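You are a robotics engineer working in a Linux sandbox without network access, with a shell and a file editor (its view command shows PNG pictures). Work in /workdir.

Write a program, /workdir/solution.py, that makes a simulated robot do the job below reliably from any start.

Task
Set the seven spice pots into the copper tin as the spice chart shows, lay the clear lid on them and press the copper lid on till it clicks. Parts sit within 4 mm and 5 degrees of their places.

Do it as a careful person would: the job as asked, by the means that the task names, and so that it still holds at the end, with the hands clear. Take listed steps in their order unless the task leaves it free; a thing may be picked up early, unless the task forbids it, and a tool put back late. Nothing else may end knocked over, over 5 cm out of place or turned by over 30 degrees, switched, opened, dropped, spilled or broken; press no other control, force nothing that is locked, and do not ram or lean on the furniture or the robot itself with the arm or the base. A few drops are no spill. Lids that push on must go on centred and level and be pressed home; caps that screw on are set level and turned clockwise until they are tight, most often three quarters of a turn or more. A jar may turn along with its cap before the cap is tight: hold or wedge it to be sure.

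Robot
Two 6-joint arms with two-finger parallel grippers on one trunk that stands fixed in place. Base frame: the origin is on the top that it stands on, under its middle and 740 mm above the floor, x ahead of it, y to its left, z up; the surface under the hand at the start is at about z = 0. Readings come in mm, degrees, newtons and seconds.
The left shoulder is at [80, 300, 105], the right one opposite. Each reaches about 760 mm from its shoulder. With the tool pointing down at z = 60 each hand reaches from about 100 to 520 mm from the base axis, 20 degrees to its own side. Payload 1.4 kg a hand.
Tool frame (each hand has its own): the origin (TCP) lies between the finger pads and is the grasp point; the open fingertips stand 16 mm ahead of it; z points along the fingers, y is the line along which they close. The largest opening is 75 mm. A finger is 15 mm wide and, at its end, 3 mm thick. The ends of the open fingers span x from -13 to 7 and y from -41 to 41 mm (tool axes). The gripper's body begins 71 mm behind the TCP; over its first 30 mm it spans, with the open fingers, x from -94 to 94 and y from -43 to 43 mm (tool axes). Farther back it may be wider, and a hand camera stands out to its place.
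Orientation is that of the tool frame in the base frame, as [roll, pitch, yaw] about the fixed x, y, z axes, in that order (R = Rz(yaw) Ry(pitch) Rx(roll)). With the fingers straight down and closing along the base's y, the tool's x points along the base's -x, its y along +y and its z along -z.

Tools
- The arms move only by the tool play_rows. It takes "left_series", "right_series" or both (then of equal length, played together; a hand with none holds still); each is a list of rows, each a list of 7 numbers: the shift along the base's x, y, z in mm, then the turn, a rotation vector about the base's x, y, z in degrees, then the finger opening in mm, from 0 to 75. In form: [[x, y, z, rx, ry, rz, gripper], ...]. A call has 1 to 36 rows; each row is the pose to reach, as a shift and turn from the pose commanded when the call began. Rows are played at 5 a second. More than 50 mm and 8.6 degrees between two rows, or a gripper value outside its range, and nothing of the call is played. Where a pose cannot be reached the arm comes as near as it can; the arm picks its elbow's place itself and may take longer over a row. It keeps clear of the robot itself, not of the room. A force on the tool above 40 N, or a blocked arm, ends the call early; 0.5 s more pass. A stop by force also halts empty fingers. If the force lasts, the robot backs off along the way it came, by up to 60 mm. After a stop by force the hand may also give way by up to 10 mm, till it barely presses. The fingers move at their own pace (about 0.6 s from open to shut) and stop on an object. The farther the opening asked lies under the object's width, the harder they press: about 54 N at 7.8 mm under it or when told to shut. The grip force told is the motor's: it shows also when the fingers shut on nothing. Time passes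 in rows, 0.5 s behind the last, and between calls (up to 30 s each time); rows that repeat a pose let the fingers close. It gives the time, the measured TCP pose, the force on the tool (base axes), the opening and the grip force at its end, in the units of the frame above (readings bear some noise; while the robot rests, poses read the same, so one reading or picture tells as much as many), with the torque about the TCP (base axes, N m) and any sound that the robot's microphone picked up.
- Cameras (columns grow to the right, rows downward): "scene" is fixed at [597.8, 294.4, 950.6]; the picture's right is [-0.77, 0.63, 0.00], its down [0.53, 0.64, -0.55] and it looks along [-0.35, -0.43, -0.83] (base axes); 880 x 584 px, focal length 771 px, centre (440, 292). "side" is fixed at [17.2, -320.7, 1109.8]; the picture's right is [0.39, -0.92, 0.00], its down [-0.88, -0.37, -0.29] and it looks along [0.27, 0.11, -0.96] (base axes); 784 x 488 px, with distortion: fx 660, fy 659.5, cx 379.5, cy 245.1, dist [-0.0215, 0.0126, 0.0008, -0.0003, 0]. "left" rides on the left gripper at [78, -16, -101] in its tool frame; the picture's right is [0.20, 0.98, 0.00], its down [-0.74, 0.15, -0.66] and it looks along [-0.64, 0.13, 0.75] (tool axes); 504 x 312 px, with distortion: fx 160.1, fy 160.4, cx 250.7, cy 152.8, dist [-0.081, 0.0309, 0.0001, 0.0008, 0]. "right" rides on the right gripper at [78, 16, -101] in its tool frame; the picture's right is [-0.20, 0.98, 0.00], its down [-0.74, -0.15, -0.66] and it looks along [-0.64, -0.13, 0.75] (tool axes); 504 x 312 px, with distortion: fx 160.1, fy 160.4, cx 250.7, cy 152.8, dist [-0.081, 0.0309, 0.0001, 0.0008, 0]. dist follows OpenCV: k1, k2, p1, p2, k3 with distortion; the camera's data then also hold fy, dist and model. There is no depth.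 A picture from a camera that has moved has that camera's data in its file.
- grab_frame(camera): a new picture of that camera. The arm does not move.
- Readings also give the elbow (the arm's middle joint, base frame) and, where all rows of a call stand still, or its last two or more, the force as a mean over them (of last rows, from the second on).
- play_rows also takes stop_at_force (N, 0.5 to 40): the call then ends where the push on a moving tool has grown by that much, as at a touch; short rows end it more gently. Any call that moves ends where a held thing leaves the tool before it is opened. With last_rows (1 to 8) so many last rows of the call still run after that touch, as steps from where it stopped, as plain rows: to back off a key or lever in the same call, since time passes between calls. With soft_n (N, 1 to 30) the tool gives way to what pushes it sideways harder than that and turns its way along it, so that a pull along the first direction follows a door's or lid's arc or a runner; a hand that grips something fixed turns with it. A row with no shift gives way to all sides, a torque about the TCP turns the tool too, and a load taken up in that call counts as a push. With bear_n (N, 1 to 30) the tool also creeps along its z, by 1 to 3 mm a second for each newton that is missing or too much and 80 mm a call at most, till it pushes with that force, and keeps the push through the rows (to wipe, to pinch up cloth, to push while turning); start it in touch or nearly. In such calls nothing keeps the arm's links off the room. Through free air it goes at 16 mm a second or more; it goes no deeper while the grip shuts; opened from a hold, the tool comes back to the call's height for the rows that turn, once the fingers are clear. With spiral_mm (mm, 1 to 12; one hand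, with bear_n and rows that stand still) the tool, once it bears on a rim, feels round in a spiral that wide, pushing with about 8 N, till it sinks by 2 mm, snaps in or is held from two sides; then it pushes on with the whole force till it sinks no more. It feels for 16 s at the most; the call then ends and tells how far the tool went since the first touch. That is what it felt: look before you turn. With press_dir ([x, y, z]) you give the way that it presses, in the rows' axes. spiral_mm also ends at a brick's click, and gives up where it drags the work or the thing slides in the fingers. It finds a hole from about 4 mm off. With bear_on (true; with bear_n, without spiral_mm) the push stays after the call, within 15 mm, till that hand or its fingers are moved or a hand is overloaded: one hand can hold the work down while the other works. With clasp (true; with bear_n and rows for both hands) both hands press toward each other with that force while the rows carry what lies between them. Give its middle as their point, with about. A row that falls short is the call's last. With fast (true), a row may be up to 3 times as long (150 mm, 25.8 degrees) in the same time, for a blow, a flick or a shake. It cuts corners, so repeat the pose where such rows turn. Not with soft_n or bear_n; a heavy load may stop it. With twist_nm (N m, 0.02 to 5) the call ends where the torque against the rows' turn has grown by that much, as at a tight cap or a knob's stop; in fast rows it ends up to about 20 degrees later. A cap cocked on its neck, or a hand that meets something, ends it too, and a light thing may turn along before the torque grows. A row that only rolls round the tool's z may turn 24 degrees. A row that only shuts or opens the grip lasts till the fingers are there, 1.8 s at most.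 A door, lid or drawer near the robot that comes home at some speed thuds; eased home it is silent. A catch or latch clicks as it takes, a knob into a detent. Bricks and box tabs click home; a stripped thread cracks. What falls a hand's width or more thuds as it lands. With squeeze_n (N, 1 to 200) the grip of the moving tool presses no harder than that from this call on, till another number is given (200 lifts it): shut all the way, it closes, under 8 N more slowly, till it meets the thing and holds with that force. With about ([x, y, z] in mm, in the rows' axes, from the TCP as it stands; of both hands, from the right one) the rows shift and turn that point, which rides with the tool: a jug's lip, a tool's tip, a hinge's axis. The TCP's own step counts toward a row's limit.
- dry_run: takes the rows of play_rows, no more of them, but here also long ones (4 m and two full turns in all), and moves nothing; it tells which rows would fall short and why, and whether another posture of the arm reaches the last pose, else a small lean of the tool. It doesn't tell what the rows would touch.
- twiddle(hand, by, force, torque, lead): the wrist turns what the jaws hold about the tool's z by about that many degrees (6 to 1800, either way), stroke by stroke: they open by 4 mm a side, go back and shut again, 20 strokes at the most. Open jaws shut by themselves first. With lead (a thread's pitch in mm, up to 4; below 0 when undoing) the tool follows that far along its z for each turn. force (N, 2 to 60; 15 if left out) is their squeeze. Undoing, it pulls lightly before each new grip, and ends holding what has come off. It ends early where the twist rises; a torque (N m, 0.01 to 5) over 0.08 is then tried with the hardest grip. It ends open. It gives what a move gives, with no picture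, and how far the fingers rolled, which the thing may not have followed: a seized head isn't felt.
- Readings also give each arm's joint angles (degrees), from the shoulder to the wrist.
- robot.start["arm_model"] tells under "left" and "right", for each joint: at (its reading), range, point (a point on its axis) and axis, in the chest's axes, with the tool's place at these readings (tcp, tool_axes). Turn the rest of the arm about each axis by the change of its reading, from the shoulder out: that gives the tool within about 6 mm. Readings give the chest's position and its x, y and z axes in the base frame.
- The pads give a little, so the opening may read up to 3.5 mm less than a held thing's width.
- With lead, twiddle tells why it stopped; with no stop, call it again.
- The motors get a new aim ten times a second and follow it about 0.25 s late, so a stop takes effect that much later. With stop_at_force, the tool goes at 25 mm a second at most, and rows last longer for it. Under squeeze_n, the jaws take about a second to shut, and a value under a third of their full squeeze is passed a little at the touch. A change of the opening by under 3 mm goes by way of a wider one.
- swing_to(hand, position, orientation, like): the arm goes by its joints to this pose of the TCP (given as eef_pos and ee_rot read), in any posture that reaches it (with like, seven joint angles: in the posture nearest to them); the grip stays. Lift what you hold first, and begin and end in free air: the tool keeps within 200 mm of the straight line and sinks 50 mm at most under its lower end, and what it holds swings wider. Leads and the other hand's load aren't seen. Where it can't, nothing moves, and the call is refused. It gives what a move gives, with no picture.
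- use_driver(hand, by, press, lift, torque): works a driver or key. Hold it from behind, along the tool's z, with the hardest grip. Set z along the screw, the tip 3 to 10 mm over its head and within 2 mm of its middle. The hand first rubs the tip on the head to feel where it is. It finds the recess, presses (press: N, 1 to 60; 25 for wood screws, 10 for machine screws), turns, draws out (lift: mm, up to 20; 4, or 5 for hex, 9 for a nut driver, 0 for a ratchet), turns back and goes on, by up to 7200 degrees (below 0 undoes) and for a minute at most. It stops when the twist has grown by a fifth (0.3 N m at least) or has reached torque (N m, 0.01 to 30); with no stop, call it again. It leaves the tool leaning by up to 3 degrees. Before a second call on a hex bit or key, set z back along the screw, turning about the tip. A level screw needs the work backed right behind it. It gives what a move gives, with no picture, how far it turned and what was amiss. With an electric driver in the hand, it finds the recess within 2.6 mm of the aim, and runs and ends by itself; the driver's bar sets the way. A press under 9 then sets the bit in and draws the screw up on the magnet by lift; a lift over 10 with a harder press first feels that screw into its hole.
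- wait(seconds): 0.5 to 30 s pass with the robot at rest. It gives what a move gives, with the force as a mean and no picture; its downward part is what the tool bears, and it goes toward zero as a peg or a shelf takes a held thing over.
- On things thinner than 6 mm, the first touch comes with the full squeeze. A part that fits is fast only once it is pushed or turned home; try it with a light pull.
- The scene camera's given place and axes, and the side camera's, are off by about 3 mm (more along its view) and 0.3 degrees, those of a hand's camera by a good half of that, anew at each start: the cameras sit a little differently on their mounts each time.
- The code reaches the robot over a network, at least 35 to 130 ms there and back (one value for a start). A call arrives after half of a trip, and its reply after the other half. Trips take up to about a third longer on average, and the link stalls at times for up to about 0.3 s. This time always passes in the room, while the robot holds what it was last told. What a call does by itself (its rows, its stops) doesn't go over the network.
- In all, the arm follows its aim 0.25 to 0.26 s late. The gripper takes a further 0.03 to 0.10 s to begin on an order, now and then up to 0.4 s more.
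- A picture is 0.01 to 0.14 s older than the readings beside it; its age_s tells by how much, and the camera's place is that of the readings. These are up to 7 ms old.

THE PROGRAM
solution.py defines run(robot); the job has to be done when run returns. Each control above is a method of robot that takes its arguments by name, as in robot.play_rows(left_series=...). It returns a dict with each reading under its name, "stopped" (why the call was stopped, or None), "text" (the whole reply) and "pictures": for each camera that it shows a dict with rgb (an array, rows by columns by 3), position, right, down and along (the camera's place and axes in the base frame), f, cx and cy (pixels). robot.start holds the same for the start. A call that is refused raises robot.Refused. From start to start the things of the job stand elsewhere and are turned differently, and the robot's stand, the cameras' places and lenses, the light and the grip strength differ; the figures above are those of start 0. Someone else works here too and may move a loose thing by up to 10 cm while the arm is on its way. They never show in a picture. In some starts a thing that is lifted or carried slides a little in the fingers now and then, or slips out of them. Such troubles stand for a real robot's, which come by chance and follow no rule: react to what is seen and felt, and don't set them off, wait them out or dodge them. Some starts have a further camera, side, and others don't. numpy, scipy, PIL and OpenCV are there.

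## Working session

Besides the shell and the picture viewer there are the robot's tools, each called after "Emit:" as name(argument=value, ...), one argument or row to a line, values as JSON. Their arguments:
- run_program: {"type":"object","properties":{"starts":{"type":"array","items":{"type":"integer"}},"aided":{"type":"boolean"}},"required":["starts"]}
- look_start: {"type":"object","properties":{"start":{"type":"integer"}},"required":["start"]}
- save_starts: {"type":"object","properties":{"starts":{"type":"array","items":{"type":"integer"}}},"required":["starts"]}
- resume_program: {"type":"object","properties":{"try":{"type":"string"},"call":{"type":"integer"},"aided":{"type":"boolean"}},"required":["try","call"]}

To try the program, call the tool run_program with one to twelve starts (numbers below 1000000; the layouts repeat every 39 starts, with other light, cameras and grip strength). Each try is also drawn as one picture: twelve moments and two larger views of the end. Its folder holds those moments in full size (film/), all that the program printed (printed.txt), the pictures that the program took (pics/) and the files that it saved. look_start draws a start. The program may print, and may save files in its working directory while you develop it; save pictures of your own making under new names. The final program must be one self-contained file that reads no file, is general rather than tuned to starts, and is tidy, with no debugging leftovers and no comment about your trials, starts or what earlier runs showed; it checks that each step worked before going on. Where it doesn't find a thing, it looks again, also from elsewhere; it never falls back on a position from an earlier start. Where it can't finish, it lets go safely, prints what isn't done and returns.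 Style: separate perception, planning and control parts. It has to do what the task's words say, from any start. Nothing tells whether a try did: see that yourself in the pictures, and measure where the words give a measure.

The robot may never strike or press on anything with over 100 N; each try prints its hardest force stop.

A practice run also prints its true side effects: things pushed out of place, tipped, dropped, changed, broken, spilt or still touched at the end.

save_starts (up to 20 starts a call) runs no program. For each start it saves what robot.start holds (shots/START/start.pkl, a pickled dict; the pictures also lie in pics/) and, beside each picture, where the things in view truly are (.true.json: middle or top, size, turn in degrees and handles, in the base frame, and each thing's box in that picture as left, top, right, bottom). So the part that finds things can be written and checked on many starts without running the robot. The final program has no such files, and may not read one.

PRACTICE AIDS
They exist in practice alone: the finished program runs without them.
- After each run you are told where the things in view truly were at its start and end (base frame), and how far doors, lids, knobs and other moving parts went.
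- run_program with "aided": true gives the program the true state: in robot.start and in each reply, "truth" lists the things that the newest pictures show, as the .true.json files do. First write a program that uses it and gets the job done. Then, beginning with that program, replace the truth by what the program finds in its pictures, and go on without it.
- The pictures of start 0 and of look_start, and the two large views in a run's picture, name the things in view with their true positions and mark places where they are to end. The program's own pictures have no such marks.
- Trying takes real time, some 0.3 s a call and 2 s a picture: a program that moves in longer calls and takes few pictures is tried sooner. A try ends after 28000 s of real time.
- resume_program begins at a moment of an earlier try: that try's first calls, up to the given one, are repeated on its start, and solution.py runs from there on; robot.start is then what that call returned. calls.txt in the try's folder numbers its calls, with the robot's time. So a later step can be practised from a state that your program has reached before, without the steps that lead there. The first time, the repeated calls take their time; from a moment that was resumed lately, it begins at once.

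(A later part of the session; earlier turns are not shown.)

```bash
cd /workdir/dev; cat p1.py
```

```text
# ======================================================================================
# Perception: rims in one picture
# ======================================================================================


class View:
    """A picture with its lens. Points are given together with the camera's pose."""

    def __init__(self, picture):
        self.rgb = picture["rgb"].astype(np.float32)
        axes = np.stack([picture[key] for key in ("right", "down", "along")], 1)
        self.nominal = pose(picture["position"], Rotation.from_matrix(axes).as_matrix())
        self.focal = np.array([picture["f"], picture.get("fy", picture["f"])])
        self.centre = np.array([picture["cx"], picture["cy"]]) - 0.5
        self.distortion = picture.get("dist", np.zeros(5))
        self.free = np.zeros(self.rgb.shape[:2], np.float32)
        self.free[3:-3, 3:-3] = 1
        self.plain = {c: np.ascontiguousarray(self.rgb[..., c]) for c in (RED, BLUE)}
        self.smooth = {c: np.log(cv2.GaussianBlur(layer, (0, 0), 0.7) + 12)
                       for c, layer in self.plain.items()}

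    def project(self, camera, points):
        local = (points - camera[:3, 3]) @ camera[:3, :3]
        depth = np.maximum(local[..., 2], 0.35 * np.hypot(local[..., 0], local[..., 1]) + 1e-6)
        x, y = local[..., 0] / depth, local[..., 1] / depth
        k1, k2, p1, p2, k3 = self.distortion
        r2 = x * x + y * y
        gain = 1 + r2 * (k1 + r2 * (k2 + r2 * k3)) + 2 * (p1 * y + p2 * x)
        return np.stack([x * gain + p2 * r2, y * gain + p1 * r2], -1) * self.focal + self.centre

    def hide(self, camera, corners):
        """Mark what a convex body covers as unusable."""
        hull = cv2.convexHull(self.project(camera, corners).round().astype(np.int32))
        cv2.fillConvexPoly(self.free, hull, 0)
        cv2.polylines(self.free, [hull], True, 0, 7)

    @staticmethod
    def sample(image, pixels):
        grid = pixels.reshape(-1, pixels.shape[-2], 2).astype(np.float32)
        values = cv2.remap(image, grid, None, cv2.INTER_LINEAR, borderMode=cv2.BORDER_REPLICATE)
        return values.reshape(pixels.shape[:-1] + image.shape[2:])

    def shows(self, pixels):
        return self.sample(self.free, pixels) > 0.99

    def edge_offsets(self, channel, pixels, normals, kinds, reach):
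        """How far along each normal the contour lies (px), and whether it is there at all."""
        step, border = 0.25, 12
        offsets = np.arange(-reach / step - border, reach / step + border + 1) * step
        profiles = self.sample(self.plain[channel],
                               pixels[:, None] + offsets[:, None] * normals[:, None])
        slope = ndimage.gaussian_filter1d(profiles, 3, axis=1, order=1) / step
        crest = -np.gradient(slope, step, axis=1)
        response = np.where(kinds[:, None] == RIDGE, crest, -kinds[:, None] * slope)
        best = response[:, border:-border].argmax(1) + border
        before, peak, after = (response[np.arange(len(best)), best + k] for k in (-1, 0, 1))
        found = (peak > np.maximum(before, after)) & (peak > 1.0 + 0.015 * profiles.mean(1))
        fraction = (after - before) / np.maximum(2 * (2 * peak - before - after), 1e-6)
        return offsets[best] + step * np.clip(fraction, -1, 1), found


def unobstructed(points, eye, blockers):
    """Which points can be seen from the eye past the given (shape, frame) parts."""
    clear = np.ones(len(points), bool)
    margin = 2.5
    for shape, frame in blockers:
        inverse = np.linalg.inv(frame)
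        local, origin = transform(inverse, points), transform(inverse, eye[None])
        slopes = (origin - local)[:, :2] / np.maximum((origin - local)[:, 2:], 1)
        radii = np.array([
            np.linalg.norm(local[:, :2] + slopes * np.maximum(level - local[:, 2:], 0), axis=1)
            for level in (0, -shape.height / 2, -shape.height)])
        blocked = (radii.min(0) < shape.radius + margin) & (
            (radii[0] > shape.hole - margin) | (radii.max(0) > shape.radius - margin))
        clear &= ~(blocked & (local[:, 2] < -4))
    return clear


def robust_step(jacobian, offsets, scale, prior_information, prior_offset):
    """Least squares that discounts outliers; gives the step and the samples' weights."""
    step = np.zeros(jacobian.shape[1])
    for _ in range(6):
        weights = 1 / (1 + ((offsets - jacobian @ step) / scale) ** 2)
        step = np.linalg.solve(jacobian.T @ (jacobian * weights[:, None]) + prior_information,
                               jacobian.T @ (weights * offsets) + prior_information @ prior_offset)
    return step, weights


@dataclass
class Sighting:
    state: np.ndarray  # the best fit
    measured: np.ndarray  # what the picture alone says
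    noise: np.ndarray  # covariance of that
    support: float  # share of the visible contour that was found
    visible: float  # share of the contour that is in view


class RimFinder:
    """Finds one part's rim in a view."""

    STEPS = np.diag([0.05, 0.05, 0.05, 1e-3, 1e-3])
    RIM_INFORMATION = 50.0  # of a whole rim, in 1/px^2: errors along a rim go together

    def __init__(self, view, camera, name, blockers=()):
        self.view, self.camera, self.name, self.blockers = view, camera, name, blockers
        self.shape = SHAPES[name]
        count = 48 if self.shape is POT_SHAPE else 120 // len(self.shape.contours)
        self.outward = np.tile(spokes(count), (len(self.shape.contours), 1))
        radii, depths, self.kinds = np.repeat(self.shape.contours, count, axis=0).T
        self.points = self.outward * radii[:, None] - np.outer(depths, [0, 0, 1])

    def pixels(self, states, points):
        return self.view.project(self.camera, transform(rim_frame(states), points))

    def outline(self, state):
        """The contour's pixels, their outward normals and which of them are in view."""
        pixels, ahead, out = self.pixels(state, np.stack([
            self.points, self.points + 0.1 * np.cross([0, 0, 1], self.outward),
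            self.points + 0.1 * self.outward]))
        normals = unit((ahead - pixels)[:, ::-1] * [1, -1] + 1e-12)
        normals *= np.sign(((out - pixels) * normals).sum(1))[:, None]
        clear = unobstructed(transform(rim_frame(state), self.points), self.camera[:3, 3],
                             self.blockers)
        return pixels, normals, self.view.shows(pixels) & clear

    def in_view(self, state):
        """Share of the rim that should show; none when seen at too flat an angle."""
        if unit(self.camera[:3, 3] - state[:3]) @ rim_frame(state)[:3, 2] < 0.36:
            return 0.0
        return self.outline(state)[2].mean()

    def pixel_size(self, state):
        return np.linalg.norm(self.camera[:3, 3] - state[:3]) / self.view.focal[0]

    def has_colour(self, state, tolerance=22.0):
        inner, outer, depth = self.shape.swatch
        patch = np.vstack([spokes(16) * r for r in np.linspace(inner, outer, 4)]) - [0, 0, depth]
        pixels = self.pixels(state, patch)
        usable = self.view.shows(pixels) & unobstructed(
            transform(rim_frame(state), patch), self.camera[:3, 3], self.blockers)
        if usable.sum() < 6:
            return False
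        red, green, blue = np.log(np.median(self.view.sample(self.view.rgb, pixels)[usable], 0) + 10)
        colour = np.array([red - green, green - blue, green])
        misfit = {name: (((colour - mean) / spread) ** 2).sum()
                  for name, (mean, spread) in COLOURS.items() if SHAPES[name] is self.shape}
        return misfit[self.name] < tolerance and min(misfit, key=misfit.get) == self.name

    def candidates(self, height):
        """States at which the picture, laid flat at that height, shows a ring of this size."""
        cell = 1.5 if self.shape is POT_SHAPE else 2.5
        x, y = np.meshgrid(*(np.arange(low - 90, high + 90, cell) for low, high in WORK_AREA))
        pixels = self.view.project(self.camera, np.stack([x, y, np.full_like(x, height)], -1))
        along_y, along_x = np.gradient(self.view.sample(self.view.smooth[self.shape.channel], pixels))
        gradient = (along_x + 1j * along_y) * self.view.shows(pixels)
        grain = gradient ** 2 / (np.abs(gradient) ** 2 + (0.02 * cell) ** 2)
        span = np.arange(-int(self.shape.radius / cell) - 3, int(self.shape.radius / cell) + 4)
        around = (span[None] + 1j * span[:, None]) * cell
        band = sum(np.exp(-0.5 * ((np.abs(around) - contour[0]) / cell) ** 2)
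                   for contour in self.shape.contours)
        kernel = band / band.sum() * np.exp(2j * np.angle(around))
        score = sum(cv2.filter2D(part(grain).astype(np.float32), -1, part(kernel).astype(np.float32))
                    for part in (np.real, np.imag))
        (near, far), (right, left) = WORK_AREA
        peaks = ((score == ndimage.maximum_filter(score, 15)) & (score > 0.17)
                 & (x > near) & (x < far) & (y > right) & (y < left))
        order = np.argsort(-score[peaks])[:25]
        return [np.array([px, py, height, 0, 0]) for px, py in zip(x[peaks][order], y[peaks][order])]

    def fit(self, guess, covariance):
        """The rim near a guess, or None if it is not there."""
        state = self._search(guess, covariance)
        prior = np.linalg.inv(covariance)
        worth = self.RIM_INFORMATION / len(self.points)
        for reach in (3.0, 2.0, 1.5):
            pixels, normals, visible = self.outline(state)
            offsets, found = self.view.edge_offsets(self.shape.channel, pixels, normals,
                                                    self.kinds, reach)
            found &= visible
            if found.sum() < 10:
                return None
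            moves = self.pixels(state + self.STEPS, self.points) - pixels
            jacobian = ((moves * normals).sum(-1).T / np.diag(self.STEPS))[found]
            step, weights = robust_step(jacobian, offsets[found], 0.35 * reach,
                                        prior / worth, guess - state)
            residuals = offsets[found] - jacobian @ step
            state = state + step
        support = (np.abs(residuals) < 0.8).sum() / visible.sum()
        if support < 0.55 or not self.has_colour(state):
            return None
        information = worth * jacobian.T @ (jacobian * weights[:, None])
        noise = np.linalg.inv(information + np.diag([1e-5, 1e-5, 1e-5, 0.1, 0.1]))
        measured = state + noise @ (worth * jacobian.T @ (weights * residuals))
        return Sighting(state, measured, noise, support, visible.mean())

    def _search(self, guess, covariance):
        """Random search, narrowing round by round, for the state that shows the best rim."""
        rng = np.random.default_rng(0)
        root = np.linalg.cholesky(covariance)
        whiten = np.linalg.inv(root)
        some = slice(None, None, 2)
        points, kinds = self.points[some], self.kinds[some]
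        image = self.view.smooth[self.shape.channel]
        spread = np.abs(self.pixels(guess + root.T, points) - self.pixels(guess, points))
        count = int(np.clip(80 * np.median(spread.max((0, 2))) ** 2, 200, 4000))
        leaders = guess[None]
        for width, gap in ((1.2, 4.0), (0.5, 3.0), (0.25, 2.5), (0.12, 2.0), (0.06, 2.0)):
            normals, visible = (a[some] for a in self.outline(leaders[0])[1:])
            states = leaders[rng.integers(len(leaders), size=count)]
            states = np.vstack([leaders, states + width * rng.normal(size=(count, 5)) @ root.T])
            pixels = self.pixels(states, points)
            inner, middle, outer = (self.view.sample(image, pixels + k * gap * normals)
                                    for k in (-1, 0, 1))
            ridge = (np.tanh((middle - inner) / 0.12) + np.tanh((middle - outer) / 0.12)) / 2
            response = np.where(kinds == RIDGE, ridge, np.tanh(kinds * (inner - outer) / 0.3))
            score = (response * visible * self.view.shows(pixels)).mean(1)
            score -= 0.006 * (((states - guess) @ whiten.T) ** 2).sum(1)
            leaders = states[np.argsort(-score)[:8]]
            count = max(150, count // 3)
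        return leaders[0]


# ======================================================================================
# Perception: the estimate of the whole scene
# ======================================================================================


class Belief:
    """A Kalman filter over named blocks of numbers."""

    def __init__(self):
        self.mean, self.covariance, self.blocks = np.zeros(0), np.zeros((0, 0)), {}

    def __getitem__(self, key):
        return self.mean[self.blocks[key]].copy()

    def reset(self, key, mean, spread):
        if key not in self.blocks:
            self.blocks[key] = slice(len(self.mean), len(self.mean) + len(spread))
            self.mean = np.pad(self.mean, (0, len(spread)))
            self.covariance = np.pad(self.covariance, (0, len(spread)))
        self.fade(key, 0.0, spread)
        self.mean[self.blocks[key]] = mean

    def loosen(self, key, spread):
        block = self.blocks[key]
        self.covariance[block, block] += np.diag(np.square(spread))

    def fade(self, key, kept, spread):
        """Let a block drift back toward zero with the given spread."""
        block = self.blocks[key]
        self.mean[block] *= kept
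        self.covariance[block] *= kept
        self.covariance[:, block] *= kept
        self.loosen(key, np.sqrt(1 - kept ** 2) * np.asarray(spread))

    def select(self, key):
        """The matrix that picks a block out of the whole."""
        return np.eye(len(self.mean))[self.blocks[key]]

    def spread(self, jacobian):
        return jacobian @ self.covariance @ jacobian.T

    def surprise(self, jacobian, innovation, noise):
        return innovation @ np.linalg.solve(self.spread(jacobian) + noise, innovation)

    def update(self, jacobian, innovation, noise):
        cross = self.covariance @ jacobian.T
        gain = cross @ np.linalg.inv(jacobian @ cross + noise)
        self.mean += gain @ innovation
        self.covariance -= gain @ cross.T
        self.covariance = (self.covariance + self.covariance.T) / 2


class Calibration:
    """Where the hands and cameras truly are, given the readings.

    An arm's error is made of its joints' zero offsets, their play, their sag under the hand's
    weight and the seat of its base. Each camera also sits a little off on its mount.
    """

    OFFSETS = (0.015, 0.015, 0.02, 0.04, 0.03, 0.045)
    PLAY = np.array([0.0012, 0.0012, 0.0018, 0.0035, 0.0045, 0.004])
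    SAG = (0.0, 0.005, 0.0, 0.02, 0.035, 0.0)
    BASE = (5.0, 5.0, 4.0, 0.012, 0.015, 0.01)
    HAND_MOUNT = (2.0, 2.0, 2.0, 0.004, 0.004, 0.004)
    FIXED_MOUNT = (4.0, 4.0, 4.0, 0.006, 0.006, 0.006)

    def __init__(self, belief, readings, arms, cameras):
        self.belief, self.readings, self.arms = belief, readings, arms
        self._angles = {side: readings.angles(side) for side in SIDES}
        for side in SIDES:
            belief.reset((side, "offsets"), 0, self.OFFSETS)
            belief.reset((side, "play"), 0, self.PLAY)
            belief.reset((side, "sag"), self.SAG, np.full(6, 0.012))
            belief.reset((side, "base"), 0, self.BASE)
        for name in cameras:
            belief.reset((name, "mount"), 0, self.HAND_MOUNT if name in SIDES else self.FIXED_MOUNT)

    def _arm_error(self, side, angles):
        """Matrix from the belief to the twist by which the hand is off its reading."""
        tcp, axes, points = self.arms[side].forward(angles)
        joints = np.vstack([np.cross(axes, tcp - points).T, axes.T])
        weight_at = points[5] + 0.25 * axes[5] * ((tcp - points[5]) @ axes[5])
        torques = (axes * np.cross(weight_at - points, [0, 0, -1])).sum(1) / 300
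        base = np.eye(6)
        base[:3, 3:] = -skew(tcp - points[0])
        effects = {"offsets": joints, "play": joints, "sag": joints * torques, "base": base}
        return sum(effect @ self.belief.select((side, key)) for key, effect in effects.items())

    def note_motion(self, side):
        """The play in the joints changes as the arm moves."""
        angles = self.readings.angles(side)
        travel = np.linalg.norm(angles - self._angles[side])
        self.belief.fade((side, "play"), 0.93 * np.exp(-travel / 0.6), self.PLAY)
        self._angles[side] = angles

    def note_load_change(self, side):
        self.belief.loosen((side, "play"), 1.5 * self.PLAY)

    def hand(self, side):
        error = self._arm_error(side, self.readings.angles(side)) @ self.belief.mean
        return nudged(self.readings.hand(side), error)

    def joint_bias(self, side):
        return self.readings.angles(side) - self.arms[side].inverse(self.hand(side))[0]

    def reading_for(self, side, hand):
        """The pose that the arm reads when its hand truly has the given one."""
        reading = hand
        for _ in range(3):
            angles = self.arms[side].inverse(reading)[0]
            reading = nudged(hand, -self._arm_error(side, angles) @ self.belief.mean)
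        return reading

    def camera_in_hand(self, side, view):
        """A hand camera's pose in the hand frame, and the matrix from the belief to its twist."""
        nominal = np.linalg.inv(self.readings.hand(side)) @ view.nominal
        return nudged(nominal, self.belief[side, "mount"]), self.belief.select((side, "mount"))

    def camera(self, name, view):
        """A camera's pose in the base frame, and the matrix from the belief to its twist."""
        if name not in SIDES:
            return (nudged(view.nominal, self.belief[name, "mount"]),
                    self.belief.select((name, "mount")))
        hand = self.hand(name)
        local, mount = self.camera_in_hand(name, view)
        lever = np.eye(6)
        lever[:3, 3:] = -skew(hand[:3, :3] @ local[:3, 3])
        arm = lever @ self._arm_error(name, self.readings.angles(name))
        return hand @ local, arm + np.kron(np.eye(2), hand[:3, :3]) @ mount


def apparent_motion(state, eye):
    """Matrix from a camera's twist to the change that this seems to make in a part's state."""
    axis = np.r_[state[3:], 1]
    result = np.zeros((5, 6))
    result[:3, :3] = -np.eye(3)
    result[:3, 3:] = skew(state[:3] - eye)
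    result[3:, 3:] = np.c_[np.eye(2), -state[3:]] @ skew(axis)
    return result


class Scene:
    """The parts as last seen. A held part is kept in the frame of the hand that holds it."""

    CREEP = np.array([0.12, 0.12, 0.02, 2e-4, 2e-4])  # of a standing part between pictures
    SHOVE = np.array([3.0, 3.0, 0.5, 0.004, 0.004])  # of a standing part that was touched
    HELD_CREEP = np.array([0.2, 0.1, 0.2, 0.006, 0.003])
    SLIP = np.array([2.5, 0.5, 2.5, 0.08, 0.02])
    SURPRISE = 24.0

    def __init__(self, robot, readings, arms):
        self.robot, self.readings = robot, readings
        self.fixed_cameras = [name for name in robot.start["pictures"] if name not in SIDES]
        self.belief = Belief()
        self.calibration = Calibration(self.belief, readings, arms, [*self.fixed_cameras, *SIDES])
        for name in SHAPES:
            self.belief.reset(name, 0, np.ones(5))
        self.known = set()
        self.confirmed = set()  # seen from near by
        self.covered = set()  # under a lid, and no longer looked for
        self.holder = {}
        self._settled = set()
        self._misses = dict.fromkeys(SHAPES, 0)

    # ---- what is known

    def frame(self, name):
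        frame = rim_frame(self.belief[name])
        return self.calibration.hand(self.holder[name]) @ frame if name in self.holder else frame

    def grip(self, name):
        """The pose of the hand in the frame of the part that it holds."""
        return np.linalg.inv(rim_frame(self.belief[name]))

    def missing(self):
        return [name for name in SHAPES if name not in self.known]

    def parts(self, but=()):
        return [(SHAPES[name], self.frame(name)) for name in SHAPES
                if name in self.known and name not in but]

    def in_tin(self):
        """The parts that stand where the tin was last seen."""
        return [name for name in SHAPES if name in self.known and name not in (TIN, *self.holder)
                and level_gap(self.frame(name), self.frame(TIN)) < TIN_SHAPE.radius]

    # ---- what the robot does to it

    def forget(self, name):
        for names in (self.known, self.confirmed, self._settled):
            names.discard(name)
        self.holder.pop(name, None)
        self._misses[name] = 0

    def attach(self, name, side):
        """The fingers have shut on a part, which centres it between them."""
        state = rim_state(np.linalg.inv(self.calibration.hand(side)) @ self.frame(name))
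        self.belief.reset(name, state * [1, 0, 1, 1, 0], [1.5, 0.4, 1.5, 0.05, 0.025])
        self.holder[name] = side
        self._settled.discard(name)
        self.calibration.note_load_change(side)

    def detach(self, name):
        """The fingers have let go of a part, which settles level and may nudge its neighbours."""
        frame = self.frame(name)
        for other in self.known - {name}:
            if level_gap(frame, self.frame(other)) < SHAPES[name].radius + SHAPES[other].radius + 10:
                self.belief.loosen(other, self.SHOVE / 3)
        self.belief.reset(name, rim_state(frame) * [1, 1, 1, 0, 0], [2.0, 2.0, 2.0, 0.04, 0.04])
        self.calibration.note_load_change(self.holder.pop(name))

    # ---- looking

    def look(self, camera):
        """Take a picture and learn from it. Gives the names of the parts seen."""
        return self.study(camera, self.robot.grab_frame(camera=camera)["pictures"][camera])

    def study(self, camera, picture):
        view = View(picture)
        if camera in SIDES:
            self.calibration.note_motion(camera)
            self._hide_gripper(camera, view)
        for name in self.known:
            self.belief.loosen(name, self.HELD_CREEP if name in self.holder else self.CREEP)
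        held = [name for name, side in self.holder.items() if side == camera]
        largest_first = sorted(
            self.known - self.covered - set(self.holder), key=lambda name: np.linalg.norm(
                self.belief[name][:3] - view.nominal[:3, 3]) / SHAPES[name].radius)
        seen = {name for name in held + largest_first if self._track(name, camera, view)}
        seen |= self._discover(camera, view)
        for name in CHART:
            if name in self.confirmed and name not in self._settled and name not in self.holder:
                self._settle(name)
        return seen

    def _hide_gripper(self, side, view):
        camera = self.calibration.camera_in_hand(side, view)[0]
        view.hide(camera, PALM)
        for sign in (1, -1):
            for heights in (FINGER_SECTIONS[:2, 0], FINGER_SECTIONS[1:, 0]):
                view.hide(camera, finger_points(self.readings.opening(side), heights, sign))

    def _finder(self, name, camera, view):
        """A finder for a part, and the matrix from the belief to the part's apparent state."""
        if name in self.holder:
            (frame, twist), blockers = self.calibration.camera_in_hand(camera, view), []
        else:
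            (frame, twist), blockers = self.calibration.camera(camera, view), self.parts(but=[name])
        jacobian = self.belief.select(name) + apparent_motion(self.belief[name], frame[:3, 3]) @ twist
        return RimFinder(view, frame, name, blockers), jacobian

    def _track(self, name, camera, view):
        """Look for a part where it should be. One that is twice not there counts as lost."""
        finder, jacobian = self._finder(name, camera, view)
        guess = self.belief[name]
        in_view = finder.in_view(guess)
        tin_in_doubt = TIN not in self.known or self._misses[TIN]
        if in_view < 0.35 or (tin_in_doubt and name in self.in_tin()):
            return False
        near = camera in SIDES and finder.pixel_size(guess) < 2.0
        jump = self.SLIP if name in self.holder else self.SHOVE
        sighting = finder.fit(guess, self.belief.spread(jacobian) + np.diag(jump ** 2))
        if sighting is None:
            if near and in_view > 0.55 and name not in self.holder:
                self._misses[name] += 1
                if self._misses[name] >= 2 or name not in self.confirmed:
                    self.forget(name)
            return False
        innovation = sighting.measured - guess
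        if self.belief.surprise(jacobian, innovation, sighting.noise) > self.SURPRISE:
            if sighting.support < 0.7 or sighting.visible < 0.5:
                return False
            self.belief.loosen(name, 2 * jump)
        self.belief.update(jacobian, innovation, sighting.noise)
        self._misses[name] = 0
        if near and sighting.visible > 0.55:
            self.confirmed.add(name)
        return True

    def _discover(self, camera, view):
        """Search the whole view for the parts whose place is not known."""
        found, candidates = set(), {}
        for name in self.missing():
            shape = SHAPES[name]
            finder = self._finder(name, camera, view)[0]
            is_pot = shape is POT_SHAPE  # pots also stand beside the board, or across its edge
            height = shape.height + (BOARD_TOP - 4 if is_pot else BOARD_TOP)
            spread = np.array([5, 5, 5, 0.18, 0.06] if is_pot else [4, 4, 0.3, 0.003, 0.003])
            if shape not in candidates:
                candidates[shape] = finder.candidates(height)
            guesses = [guess for guess in candidates[shape] if finder.pixel_size(guess) < 2.6
                       and finder.has_colour(guess, 40.0) and finder.in_view(guess) > 0.6]
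            covariance = np.diag(spread ** 2 + np.array([0, 0, 3, 0.02, 0.02]) ** 2)
            sightings = [finder.fit(guess, covariance) for guess in guesses[:3]]
            sightings = [s for s in sightings if s and s.support > 0.75 and s.visible > 0.6]
            if sightings:
                best = max(sightings, key=lambda s: s.support)
                contents, before = self.in_tin() if name == TIN else [], self.belief[name]
                self.belief.reset(name, np.r_[best.state[:2], height, 0, 0], np.r_[50, 50, spread[2:]])
                self.belief.update(self._finder(name, camera, view)[1],
                                   best.measured - self.belief[name], best.noise)
                for other in contents:
                    shifted = self.belief[other] + (self.belief[name] - before) * [1, 1, 0, 0, 0]
                    self.belief.reset(other, shifted, 1.5 * self.SHOVE)
                self.known.add(name)
                found.add(name)
        return found

    def _settle(self, name):
        """A pot that looks about level, at about the height of a surface, stands flat on it."""
        standing = self.belief.select(name)[2:]
        surfaces = [BOARD_TOP + TIN_FLOOR] if name in self.in_tin() else [0.0, BOARD_TOP]
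        for surface in surfaces:
            innovation = [surface + POT_SHAPE.height, 0, 0] - self.belief[name][2:]
            if (abs(innovation[0]) < 2.5 and tilt_degrees(self.frame(name)) < 5
                    and self.belief.spread(standing)[0, 0] < 1.5 ** 2):
                self.belief.update(standing, innovation, np.diag([0.3, 0.002, 0.002]) ** 2)
                self._settled.add(name)
```

```bash
cd /workdir/dev; cat p2.py p3.py
```

```text
# ======================================================================================
# Planning
# ======================================================================================

CARRY_HEIGHT = 70.0  # of a carried part's foot
TRAVEL_HEIGHT = 102.0  # of an empty hand
POT_GRIP_DEPTH = 11.0
RELEASE_GAP = 5.0  # how much wider than the part the fingers open in the tin
HEADINGS = np.array([pose(rotation=facing(heading)) for heading in range(-180, 180, 6)])
MAST = (((0, 0, 0), (0, 0, 10), 56.0), ((0, 0, 30), (0, 0, 120), 42.0),
        ((0, 0, 130), (-160, 0, 560), 24.0))


def place_of(name, tin):
    """Where a part belongs, given the tin's frame."""
    pot_rims = tin[2, 3] - TIN_SHAPE.height + TIN_FLOOR + POT_SHAPE.height
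    height = {CLEAR_LID: pot_rims + CLEAR_SHAPE.height, COPPER_LID: tin[2, 3] + 2}.get(name, pot_rims)
    offset = np.zeros(3) if CHART.get(name) is None else facing(CHART[name])[:, 0] * RING_RADIUS
    return pose(np.r_[tin[:2, 3], height] + offset)


def grip_width(shape):
    return 2 * (KNOB_RADIUS if shape.knob else shape.radius)


def grips_for(shape):
    """Hand poses in a part's frame, with a small cost for the less handy ones.

    A pot is held across its wall just under the rim, so that only the thin fingertips go
    between its neighbours; a lid is held by its knob.
    """
    if shape.knob:
        options = [(lean, 0.0, 2.5 + 0.1 * abs(lean)) for lean in (-10, 0, 10, 20, 28)]
    else:
        options = [(lean, shift, -POT_GRIP_DEPTH) for lean in (0, 10, 20, 28) for shift in (-3, 0, 3)]
        options += [(lean, 0.15 * lean, -POT_GRIP_DEPTH - 4) for lean in (-12, -24, -36, -48)]
    grips = [pose([shift, 0, height] - facing(0, lean) @ FINGERTIP, facing(0, lean))
             for lean, shift, height in options]
    costs = [((lean - 6) / 35) ** 2 + (shift / 8) ** 2 for lean, shift, _ in options]
    return np.array(grips), np.array(costs)


def hand_points(opening):
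    """Points on the hand's surface, dense at the fingertips."""
    heights = [*range(-16, 8, 2), 12, 30, 52, 66]
    corners = np.vstack([finger_points(opening, heights, sign) for sign in (1, -1)])
    return np.vstack([corners, (corners[1::4] + corners[3::4]) / 2, PALM, CAMERA_BOX])


def distance_to_part(points, shape, frame):
    local = (points - frame[:3, 3]) @ frame[:3, :3]
    radial = np.hypot(local[..., 0], local[..., 1])

    def distance(beside, above):
        return np.where(above > 0, np.hypot(np.maximum(beside, 0), above), np.maximum(beside, above))

    beside = radial - shape.radius
    if shape is TIN_SHAPE:
        beside = np.maximum(beside, shape.hole - radial)
    result = distance(beside, local[..., 2])
    if shape.knob:
        result = np.minimum(result, distance(radial - KNOB_RADIUS, local[..., 2] - shape.knob))
    return result


def distance_to_capsule(points, start, end, radius):
    start, axis = np.asarray(start, float), np.subtract(end, start)
    share = np.clip(((points - start) * axis).sum(-1) / (axis * axis).sum(-1), 0, 1)
    return np.linalg.norm(points - start - share[..., None] * axis, axis=-1) - radius


def shortfall(value, ample, least):
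    """A cost that is zero from ample on, one at least, and without bound below that."""
    return np.where(value < least, np.inf, (np.maximum(ample - value, 0) / (ample - least)) ** 2)


def above(hands, height):
    """The poses lifted to a height, unless they are higher."""
    return raised(hands, np.maximum(height - hands[..., 2, 3], 0))


def carry_lift(shape, frame):
    """How far a part must rise from a place to pass over the others."""
    return max(CARRY_HEIGHT + (6 if shape.knob else 0) + shape.height - frame[2, 3], 10.0)


@dataclass
class Plan:
    side: str
    grasp: np.ndarray  # the hand's pose in the frame of the part as it stands
    opening: float
    cost: float
    stopover: np.ndarray = None  # where to set the part down if it cannot go straight to its place


class Planner:
    """Chooses the arm, the grip and the hand's heading. The parts are round, so the heading
    for setting one down is free of the heading for picking it up."""

    BULK = np.vstack([PALM, CAMERA_BOX, [(45, 0, 190)],
                      *(finger_points(WIDE_OPEN, (-16, 52), sign) for sign in (1, -1))])
    STOPOVER_COST = 2.5

    def __init__(self, scene, arms):
        self.scene, self.arms = scene, arms

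    def posture_cost(self, side, hands):
        """Cost of hand poses by their nearness to joint limits, the robot itself and the chart."""
        arm = self.arms[side]
        _, room, elbows = arm.inverse(hands, self.scene.calibration.joint_bias(side))
        points = transform(hands, self.BULK)
        capsules = [*MAST, (np.r_[arm.base, 105], elbows[..., None, :], 45.0)]
        capsules += [(np.r_[a.base, 0], np.r_[a.base, 105], 52.0) for a in self.arms.values()]
        gap = np.min([distance_to_capsule(points, *capsule).min(-1) for capsule in capsules], 0)
        chart = (CHART_FOOT_X + CHART_LEAN * points[..., 2] - points[..., 0]).min(-1)
        return (1.5 * shortfall(room, 10, 1.5) + 3 * shortfall(gap, 35, -8)
                + 3 * np.minimum(shortfall(chart, 20, 0), 2))

    def costs(self, side, hands, opening, lift, parts):
        """Cost of coming down to hand poses among the parts, and of rising from them."""
        cost = self.posture_cost(side, hands) + self.posture_cost(side, raised(hands, lift)) / 2
        usable = np.isfinite(cost)
        points = transform(hands[usable], hand_points(opening))
        gap = np.full(len(points), np.inf)
        for shape, frame in parts:
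            if level_gap(frame, hands[0, 0]) < shape.radius + 140:
                gap = np.minimum(gap, distance_to_part(points, shape, frame).min(-1))
        cost[usable] += 8 * shortfall(gap, 5, -3)
        return cost

    def direct(self, name, source, target):
        """The best way for one hand to take a part from one place to another, or None."""
        shape, parts = SHAPES[name], self.scene.parts(but=[name])
        grips, handiness = grips_for(shape)
        grasps = HEADINGS[None] @ grips[:, None]
        narrow = grip_width(shape) + RELEASE_GAP
        best = None
        for side in SIDES:
            placing = self.costs(side, target @ grasps, narrow, carry_lift(shape, target), parts)
            for opening, extra in ((narrow + 13, 0.0), (narrow + 2, 1.5)):
                picking = self.costs(side, source @ grasps, opening, carry_lift(shape, source), parts)
                total = picking + (placing.min(1) + handiness + extra)[:, None]
                index = np.unravel_index(total.argmin(), total.shape)
                if total[index] < (best.cost if best else np.inf):
                    best = Plan(side, grasps[index], opening, total[index])
        return best

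    def plan(self, name, target):
        """How to pick a part up: to go straight to the target, or to a free spot on the way."""
        source = self.scene.frame(name)
        best = self.direct(name, source, target)
        if best and best.cost < 2 * self.STOPOVER_COST:
            return best
        for spot in self.free_spots(name, source, target)[:8]:
            first, second = self.direct(name, source, spot), self.direct(name, spot, target)
            if first and second:
                cost = first.cost + second.cost + self.STOPOVER_COST
                if best is None or cost < best.cost:
                    best = Plan(first.side, first.grasp, first.opening, cost, spot)
        return best

    def free_spots(self, name, source, target):
        """Free places on the board between the arms, those nearest to the way first."""
        shape, parts = SHAPES[name], self.scene.parts(but=[name])
        spots = [pose([x, y, BOARD_TOP + shape.height])
                 for x in np.linspace(180 + shape.radius, 460 - shape.radius, 5)
                 for y in np.linspace(-270 + shape.radius, 200 - shape.radius, 9)]
        free = [spot for spot in spots if all(
            level_gap(spot, frame) > shape.radius + other.radius + 18 for other, frame in parts)]
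        return sorted(free, key=lambda spot: level_gap(spot, source) + 1.5 * level_gap(spot, target))

    def heading_for(self, name, side, target):
        """The turn about the upright with which a held part is best set down, or None."""
        shape = SHAPES[name]
        hands = (target @ HEADINGS @ self.scene.grip(name))[None]
        cost = self.costs(side, hands, grip_width(shape) + RELEASE_GAP, carry_lift(shape, target),
                          self.scene.parts(but=[name]))[0]
        return HEADINGS[cost.argmin()] if np.isfinite(cost.min()) else None

    def viewpoint(self, side, point, height):
        """A hand pose from which its camera looks down on a point, and its cost."""
        ahead = np.array([pose([shift, 0, 0], facing(0, lean))
                          for shift, lean in ((25, 0), (25, 12), (-10, 12), (-50, 22))])
        hands = pose(np.r_[point[:2], height]) @ HEADINGS[None] @ ahead[:, None]
        roll = self.arms[side].inverse(hands)[0][..., 5]
        cost = self.posture_cost(side, hands) + 0.3 * roll ** 2 + 0.4 * np.arange(4)[:, None]
        index = np.unravel_index(cost.argmin(), cost.shape)
        return hands[index], cost[index]


def straight_path(start, end, step, turn_step=np.radians(7.0)):
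    twist = np.r_[end[:3, 3] - start[:3, 3], turn_between(start, end)]
    count = int(max(np.linalg.norm(twist[:3]) / step, np.linalg.norm(twist[3:]) / turn_step)) + 1
    return [nudged(start, twist * (i + 1) / count) for i in range(count)]


def travel_path(start, end, base, step, keep_off=210.0):
    """A path between two raised poses that keeps off the arm's base, turns the hand only while
    it is away from the base, and turns it the way that the wrist can roll."""

    def pushed_out(frame):
        result, outward = frame.copy(), frame[:2, 3] - base
        result[:2, 3] = base + unit(outward) * max(np.linalg.norm(outward), keep_off)
        return result

    def heading(frame):
        azimuth = np.arctan2(*(frame[:2, 3] - base)[::-1])
        return azimuth + wrap(np.arctan2(frame[1, 0], frame[0, 0]) - azimuth)

    first, last = pushed_out(start), pushed_out(end)
    swing = heading(last) - heading(first)
    lean = turn_between(first, nudged(last, np.r_[0, 0, 0, 0, 0, -swing]))
    shift = last[:3, 3] - first[:3, 3]
    count = int(max(np.linalg.norm(shift) / step,
                    np.degrees(abs(swing) + np.linalg.norm(lean)) / 6.5)) + 1
    path = [start]
    for share in np.linspace(0, 1, count + 1):
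        between = nudged(nudged(first, share * np.r_[shift, lean]), share * np.r_[0, 0, 0, 0, 0, swing])
        path += straight_path(path[-1], pushed_out(between), 1.2 * step)
    return path[1:] + straight_path(last, end, step)


# ======================================================================================
# Control
# ======================================================================================


class Setback(Exception):
    """A step did not work out; it may be tried again after a new look."""


class Arm:
    """Moves one hand to true poses."""

    ROWS_PER_CALL = 22  # keeps a call's turn well under half a circle

    def __init__(self, robot, side, readings, calibration):
        self.robot, self.side, self.readings, self.calibration = robot, side, readings, calibration
        self.base = calibration.arms[side].base
        self.opening = WIDE_OPEN

    def hand(self):
        return self.calibration.hand(self.side)

    def width(self):
        return self.readings.opening(self.side)

    def play(self, twists, **options):
        """Play rows. Gives whether they ran to their end."""
        rows = [[*map(float, twist[:3]), *map(float, np.degrees(twist[3:])), float(self.opening)]
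                for twist in twists]
        self.readings.reply = self.robot.play_rows(**{self.side + "_series": rows}, **options)
        return not self.readings.reply["stopped"]

    def _follow(self, path, **options):
        origin = self.readings.hand(self.side)
        for first in range(0, len(path), self.ROWS_PER_CALL):
            stretch = path[first:first + self.ROWS_PER_CALL]
            twists = [np.r_[p[:3, 3] - origin[:3, 3], turn_between(origin, p)] for p in stretch]
            if not self.play(twists + twists[-1:], **options):
                return False
            origin = stretch[-1]
        return True

    def move(self, target, step=12.0, **options):
        """Go straight to a pose."""
        reading = self.calibration.reading_for(self.side, target)
        return self._follow(straight_path(self.readings.hand(self.side), reading, step), **options)

    def travel(self, target, step=38.0):
        """Go from one raised pose to another."""
        reading = self.calibration.reading_for(self.side, target)
        arrived = self._follow(travel_path(self.readings.hand(self.side), reading, self.base, step))
        return arrived and np.linalg.norm(self.hand()[:3, 3] - target[:3, 3]) < 20

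    def align(self, target, point, tolerance, tries=4):
        """Correct the pose till a point that rides with the hand is right, seen from above."""
        for attempt in range(tries + 1):
            error = transform(target, point[None])[0] - transform(self.hand(), point[None])[0]
            if attempt == tries or (np.linalg.norm(error[:2]) < tolerance and abs(error[2]) < 1.5):
                return np.linalg.norm(error)
            self.move(target)

    def set_opening(self, opening):
        self.opening = min(opening, WIDE_OPEN)
        self.play(np.zeros((2, 6)))
```

```bash
cd /workdir/dev; cat p4.py
```

```text
# ======================================================================================
# The steps of the job
# ======================================================================================


class Job:
    ATTEMPTS = 6
    GUARD_FORCE = 18.0
    LOOKOUTS = ((300, 130), (170, 60), (400, 60), (330, 400), (170, 450))  # (x, y to the arm's side)
    FAR_LOOKOUTS = ((300, 0), (420, 200), (180, 250), (420, 480), (290, 580), (130, 140))

    def __init__(self, robot):
        self.robot = robot
        readings = Readings(robot.start)
        kinematics = {side: Kinematics(robot.start, side) for side in SIDES}
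        self.scene = Scene(robot, readings, kinematics)
        self.planner = Planner(self.scene, kinematics)
        self.arms = {side: Arm(robot, side, readings, self.scene.calibration) for side in SIDES}
        self.parked = set()
        self.to_do = [*CHART, CLEAR_LID, COPPER_LID]

    def carry_out(self):
        self.survey()
        for name in CHART:
            self.put_in_place(name, 3.5)
            self.to_do.remove(name)
        self.check_pots()
        self.scene.covered |= set(CHART)
        self.put_in_place(CLEAR_LID, 3.7)
        self.to_do.remove(CLEAR_LID)
        self.scene.covered.add(CLEAR_LID)
        self.put_in_place(COPPER_LID, 3.0)
        self.to_do.remove(COPPER_LID)

    # ---- taking turns

    def use(self, side):
        """Clear the other arm out of the way and give this one."""
        for other in SIDES:
            if other != side:
                self.park(other)
        self.parked.discard(side)
        return self.arms[side]

    def park(self, side):
        if side not in self.parked:
            self.go_empty(self.arms[side], pose([240, 450 * SIDES[side], 150], facing(40 * SIDES[side], 8)))
            self.parked.add(side)

    @staticmethod
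    def go_empty(arm, target):
        if arm.hand()[2, 3] < TRAVEL_HEIGHT - 8:
            arm.move(above(arm.hand(), TRAVEL_HEIGHT), 20)
        return arm.travel(target)

    # ---- finding things

    def look_at(self, point, side=None, height=135.0):
        views = {s: self.planner.viewpoint(s, point, height) for s in ([side] if side else SIDES)}
        side = min(views, key=lambda s: views[s][1] + (s in self.parked))
        if not np.isfinite(views[side][1]):
            return set()
        self.go_empty(self.use(side), views[side][0])
        return self.scene.look(side)

    def survey(self):
        """Find all parts, and see them from near by, which also calibrates both arms."""
        scene = self.scene
        for camera in scene.fixed_cameras:
            scene.study(camera, self.robot.start["pictures"][camera])
        for side, sign in SIDES.items():
            self.use(side)
            for camera in scene.fixed_cameras:
                scene.look(camera)
            for x, y in self.LOOKOUTS[:4]:
                self.look_at((x, y * sign), side)
        for name in SHAPES:
            if name in scene.known - scene.confirmed:
                self.look_at(scene.frame(name)[:3, 3])
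        self.find(*SHAPES)

    def find(self, *names):
        """Look around till the places of these parts are known."""
        scene = self.scene
        sides = sorted(SIDES, key=lambda side: side in self.parked)
        stations = [(side, (x, y * SIDES[side]), height)
                    for points, height in ((self.LOOKOUTS, 135), (self.FAR_LOOKOUTS, 115))
                    for side in sides for x, y in points]
        for count, (side, point, height) in enumerate(stations):
            for camera in scene.fixed_cameras if count % 4 == 0 else []:
                if not scene.known >= set(names):
                    scene.look(camera)
            if scene.known >= set(names):
                return
            self.look_at(point, side, height)
        if not scene.known >= set(names):
            raise Setback("not found: " + ", ".join(sorted(set(names) - scene.known)))

    # ---- moving one part

    def is_in_place(self, name, tolerance):
        if not self.scene.known >= {name, TIN}:
            return False
        frame, place = self.scene.frame(name), place_of(name, self.scene.frame(TIN))
        return (level_gap(frame, place) < tolerance and abs(frame[2, 3] - place[2, 3]) < 2.5
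                and tilt_degrees(frame) < 4)

    def put_in_place(self, name, tolerance):
        trouble = "it does not sit right"
        for _ in range(self.ATTEMPTS):
            self.find(name, TIN)
            if self.is_in_place(name, tolerance):
                return
            try:
                plan = self.pick_up(name)
                self.set_down(name, plan.stopover)
            except Setback as setback:
                trouble = str(setback)
                print(f"{name}: {trouble}")
                self.put_aside()
        if not self.is_in_place(name, tolerance):
            raise Setback(f"{name}: {trouble}")

    def check_pots(self):
        """Look over the filled tin, and reset any pot that a later one has pushed aside."""
        for _ in range(3):
            self.look_at(self.scene.frame(TIN)[:3, 3], height=110)
            self.find(TIN, *CHART)
            astray = [name for name in CHART if not self.is_in_place(name, 3.2)]
            if not astray:
                return
            for name in astray:
                self.put_in_place(name, 3.2)

    def approach(self, name):
        """Bring a hand over a part and see that it still stands there. Gives the plan."""
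        scene = self.scene
        for _ in range(5):
            self.find(name, TIN)
            expected = scene.frame(name)
            plan = self.planner.plan(name, place_of(name, scene.frame(TIN)))
            if plan is None:
                self.look_at(expected[:3, 3])
                continue
            arm = self.use(plan.side)
            arm.opening = plan.opening
            self.go_empty(arm, above(expected @ raised(plan.grasp, 30), TRAVEL_HEIGHT))
            if name not in scene.look(plan.side) and name not in scene.look(plan.side):
                scene.forget(name)
            elif level_gap(expected, scene.frame(name)) < 10 and tilt_degrees(
                    np.linalg.inv(expected) @ scene.frame(name)) < 5:
                return plan
        raise Setback("found no way to get a hand over it")

    def pick_up(self, name):
        scene, shape = self.scene, SHAPES[name]
        plan = self.approach(name)
        arm = self.arms[plan.side]
        arm.move(scene.frame(name) @ raised(plan.grasp, 22))
        if name not in scene.look(plan.side) and name not in scene.look(plan.side):
            raise Setback("not seen between the fingers")
        if level_gap(arm.hand(), scene.frame(name) @ raised(plan.grasp, 22)) > 10:
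            raise Setback("not under the hand")
        arm.align(scene.frame(name) @ raised(plan.grasp, 22), FINGERTIP, 1.5)
        grasp = scene.frame(name) @ plan.grasp
        if not arm.move(grasp, 5, stop_at_force=self.GUARD_FORCE) or arm.align(grasp, FINGERTIP, 1.0) > 4:
            raise Setback("the fingers did not get down to it")
        arm.set_opening(0)
        if abs(arm.width() - grip_width(shape) + 1.5) > 5:
            arm.set_opening(plan.opening)
            raise Setback("the fingers did not shut on it")
        lift = carry_lift(shape, scene.frame(name))
        scene.attach(name, plan.side)
        arm.move(raised(arm.hand(), lift), 10)
        self.watch_load(name)
        return plan

    def watch_load(self, name):
        """See that a part is still held, and how. Gives the names of the parts seen."""
        arm = self.arms[self.scene.holder[name]]
        if arm.width() < grip_width(SHAPES[name]) - 8:
            self.scene.forget(name)
            raise Setback("it slipped out of the fingers")
        return self.scene.look(arm.side)

    def set_down(self, name, spot=None):
        """Set a held part on a spot, or else in its place in the tin, and let go."""
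        scene, shape = self.scene, SHAPES[name]
        arm = self.arms[scene.holder[name]]

        def target():
            return place_of(name, scene.frame(TIN)) if spot is None else spot

        def hand_at(height):
            return raised(target() @ heading @ scene.grip(name), height)

        def foot():
            return transform(np.linalg.inv(scene.grip(name)), np.array([[0, 0, -shape.height]]))[0]

        for _ in range(4):
            expected = target()
            heading = self.planner.heading_for(name, arm.side, expected)
            if heading is None:
                raise Setback("this grip does not reach its place")
            arrived = arm.travel(hand_at(carry_lift(shape, expected)), 28)
            seen = self.watch_load(name)
            if spot is None and TIN not in seen:
                self.find_tin_again(name)
            elif arrived and level_gap(expected, target()) < 8:
                break
        else:
            raise Setback("did not get over its place")

        stages = {CLEAR_LID: (13, 3), COPPER_LID: (30,)}.get(name, (49, 39, 20, 4)) if spot is None else (5,)
        height = carry_lift(shape, expected)
        for lower in stages:
            if not arm.move(hand_at(lower), 5, stop_at_force=self.GUARD_FORCE):
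                self.watch_load(name)
                raise Setback("met something on the way down")
            self.watch_load(name)
            if level_gap(arm.hand(), hand_at(lower)) > 8 or (spot is None and TIN not in scene.known):
                raise Setback("its place is no longer under it")
            arm.align(hand_at(lower), foot(), 0.9)
        if name == COPPER_LID and spot is None:
            self.press_lid(arm, hand_at)
        else:
            arm.move(hand_at(-1.5), 3, stop_at_force=self.GUARD_FORCE)
        self.let_go(name)

    def press_lid(self, arm, hand_at):
        arm.move(hand_at(10), 3, stop_at_force=12)
        self.scene.look(arm.side)
        arm.move(hand_at(0), 3, stop_at_force=12)
        self.scene.look(arm.side)
        arm.play(np.zeros((10, 6)), bear_n=25)
        self.scene.look(arm.side)

    def find_tin_again(self, name):
        """The tin did not show under a held part: look for it without letting go."""
        if TIN not in self.watch_load(name):
            self.scene.forget(TIN)
            for camera in (self.scene.holder[name], *self.scene.fixed_cameras):
                if TIN in self.scene.look(camera):
                    return
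            raise Setback("the tin is not where it was")

    def let_go(self, name):
        arm = self.arms[self.scene.holder[name]]
        self.scene.detach(name)
        arm.set_opening(grip_width(SHAPES[name]) + RELEASE_GAP)
        arm.move(raised(arm.hand(), 22), 5)
        arm.opening = WIDE_OPEN
        arm.move(above(raised(arm.hand(), 10), TRAVEL_HEIGHT))
        if name not in self.scene.look(arm.side) and name not in self.scene.look(arm.side):
            self.scene.forget(name)

    def put_aside(self):
        """Set whatever is held down on a free spot."""
        for name, side in list(self.scene.holder.items()):
            arm, here = self.arms[side], self.scene.frame(name)
            arm.move(raised(arm.hand(), carry_lift(SHAPES[name], here)), 8)
            for spot in self.planner.free_spots(name, here, here):
                if self.planner.heading_for(name, side, spot) is not None:
                    self.set_down(name, spot)
                    break

    def withdraw(self):
        self.put_aside()
        for side in SIDES:
            self.park(side)


def run(robot):
    job = Job(robot)
    try:
        job.carry_out()
    except (Setback, robot.Refused) as trouble:
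        print(f"Stopped, {trouble}. Not done: {', '.join(job.to_do)}.")
    job.withdraw()
```

Emit:
run_program(
  starts=[12],
  aided=true,
)

```text
start 12: the program ran to its end; ended at 564 s after 424 calls; force stops 0; side effects: mustard pot is still touched; picture: runs/011_start12/film.png
truly, at the start (base frame, mm): copper spice tin middle [290.0, 0.0, 33.0], turned -90.0 degrees; salt pot middle [433.0, 25.0, 28.0], turned 6.0 degrees; turmeric pot middle [341.0, 148.0, 28.0], turned 88.0 degrees; chilli pot middle [452.0, -239.0, 28.0], turned -3.0 degrees; fennel pot middle [445.0, 161.0, 28.0], turned 92.0 degrees; mustard pot middle [116.0, -78.0, 18.0], turned -64.0 degrees; dry mango pot middle [211.0, 146.0, 28.0], turned 162.0 degrees; cumin pot middle [372.0, -150.0, 28.0], turned -90.0 degrees; clear inner lid middle [319.0, 374.0, 19.0], turned 149.0 degrees; copper window lid middle [233.0, -315.0, 32.0], turned 180.0 degrees; saffron napkin middle [596.0, 391.0, 18.0], its own corners [[677.0, 476.0, 1.0], [582.0, 444.0, 1.0], [526.0, 393.0, 1.0], [648.0, 309.0, 2.0]], 30% lying open; red checked tea towel middle [409.0, -545.0, 27.0], its own corners [[535.0, -581.0, 5.0], [433.0, -544.0, 1.0], [270.0, -505.0, 3.0], [407.0, -472.0, 1.0]], 18% lying open; teak board middle [330.0, 0.0, 5.0], turned -90.0 degrees; spice chart middle [610.0, 0.0, 133.0], turned -90.0 degrees
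truly, at the end (base frame, mm): copper spice tin middle [290.0, 0.0, 33.0], turned -90.0 degrees; salt pot middle [290.0, 2.0, 32.0], turned -41.0 degrees; turmeric pot middle [341.0, 29.0, 32.0], turned 112.0 degrees; chilli pot middle [340.0, -30.0, 32.0], turned 70.0 degrees; fennel pot middle [289.0, -58.0, 32.0], turned 105.0 degrees; mustard pot middle [238.0, -30.0, 53.0], turned -161.0 degrees; dry mango pot middle [238.0, 28.0, 32.0], turned -54.0 degrees; cumin pot middle [290.0, 58.0, 32.0], turned 90.0 degrees; clear inner lid middle [319.0, 374.0, 19.0], turned 149.0 degrees; copper window lid middle [233.0, -315.0, 32.0], turned 180.0 degrees; teak board middle [330.0, 0.0, 5.0], turned -90.0 degrees; spice chart middle [610.0, 0.0, 133.0], turned -90.0 degrees; saffron napkin middle [596.0, 391.0, 18.0], its own corners [[677.0, 476.0, 1.0], [582.0, 444.0, 1.0], [526.0, 393.0, 1.0], [648.0, 309.0, 2.0]], 30% lying open
salt: not seen between the fingers
fennel: it slipped out of the fingers
low
    if not self.play(twists + twists[-1:], **options):
           ~~~~~~~~~^^^^^^^^^^^^^^^^^^^^^^^^^^^^^^^^^
  File "solution.py", line 1063, in play
    self.readings.reply = self.robot.play_rows(**{self.side + "_series": rows}, **options)
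                          ~~~~~~~~~~~~~~~~~~~~^^^^^^^^^^^^^^^^^^^^^^^^^^^^^^^^^^^^^^^^^^^^
  File "solution.py", line 1399, in f
    o=getattr(s.r,k)(**kw); s.log.append((k,kw,o))
           ~~~~~~~~~~~~^^
    nap()
    ~~~^^
       ~~~~~~~~~~~~~^^^^^^^^^^^^^^^^^^^^
  File "solution.py", line 1381, in _boom
    def _boom(*a): raise SystemExit('WATCHDOG')
                   ^^^^^^^^^^^^^^^^^^^^^^^^^^^^
SystemExit: WATCHDOG

real 420 cpu 42
```

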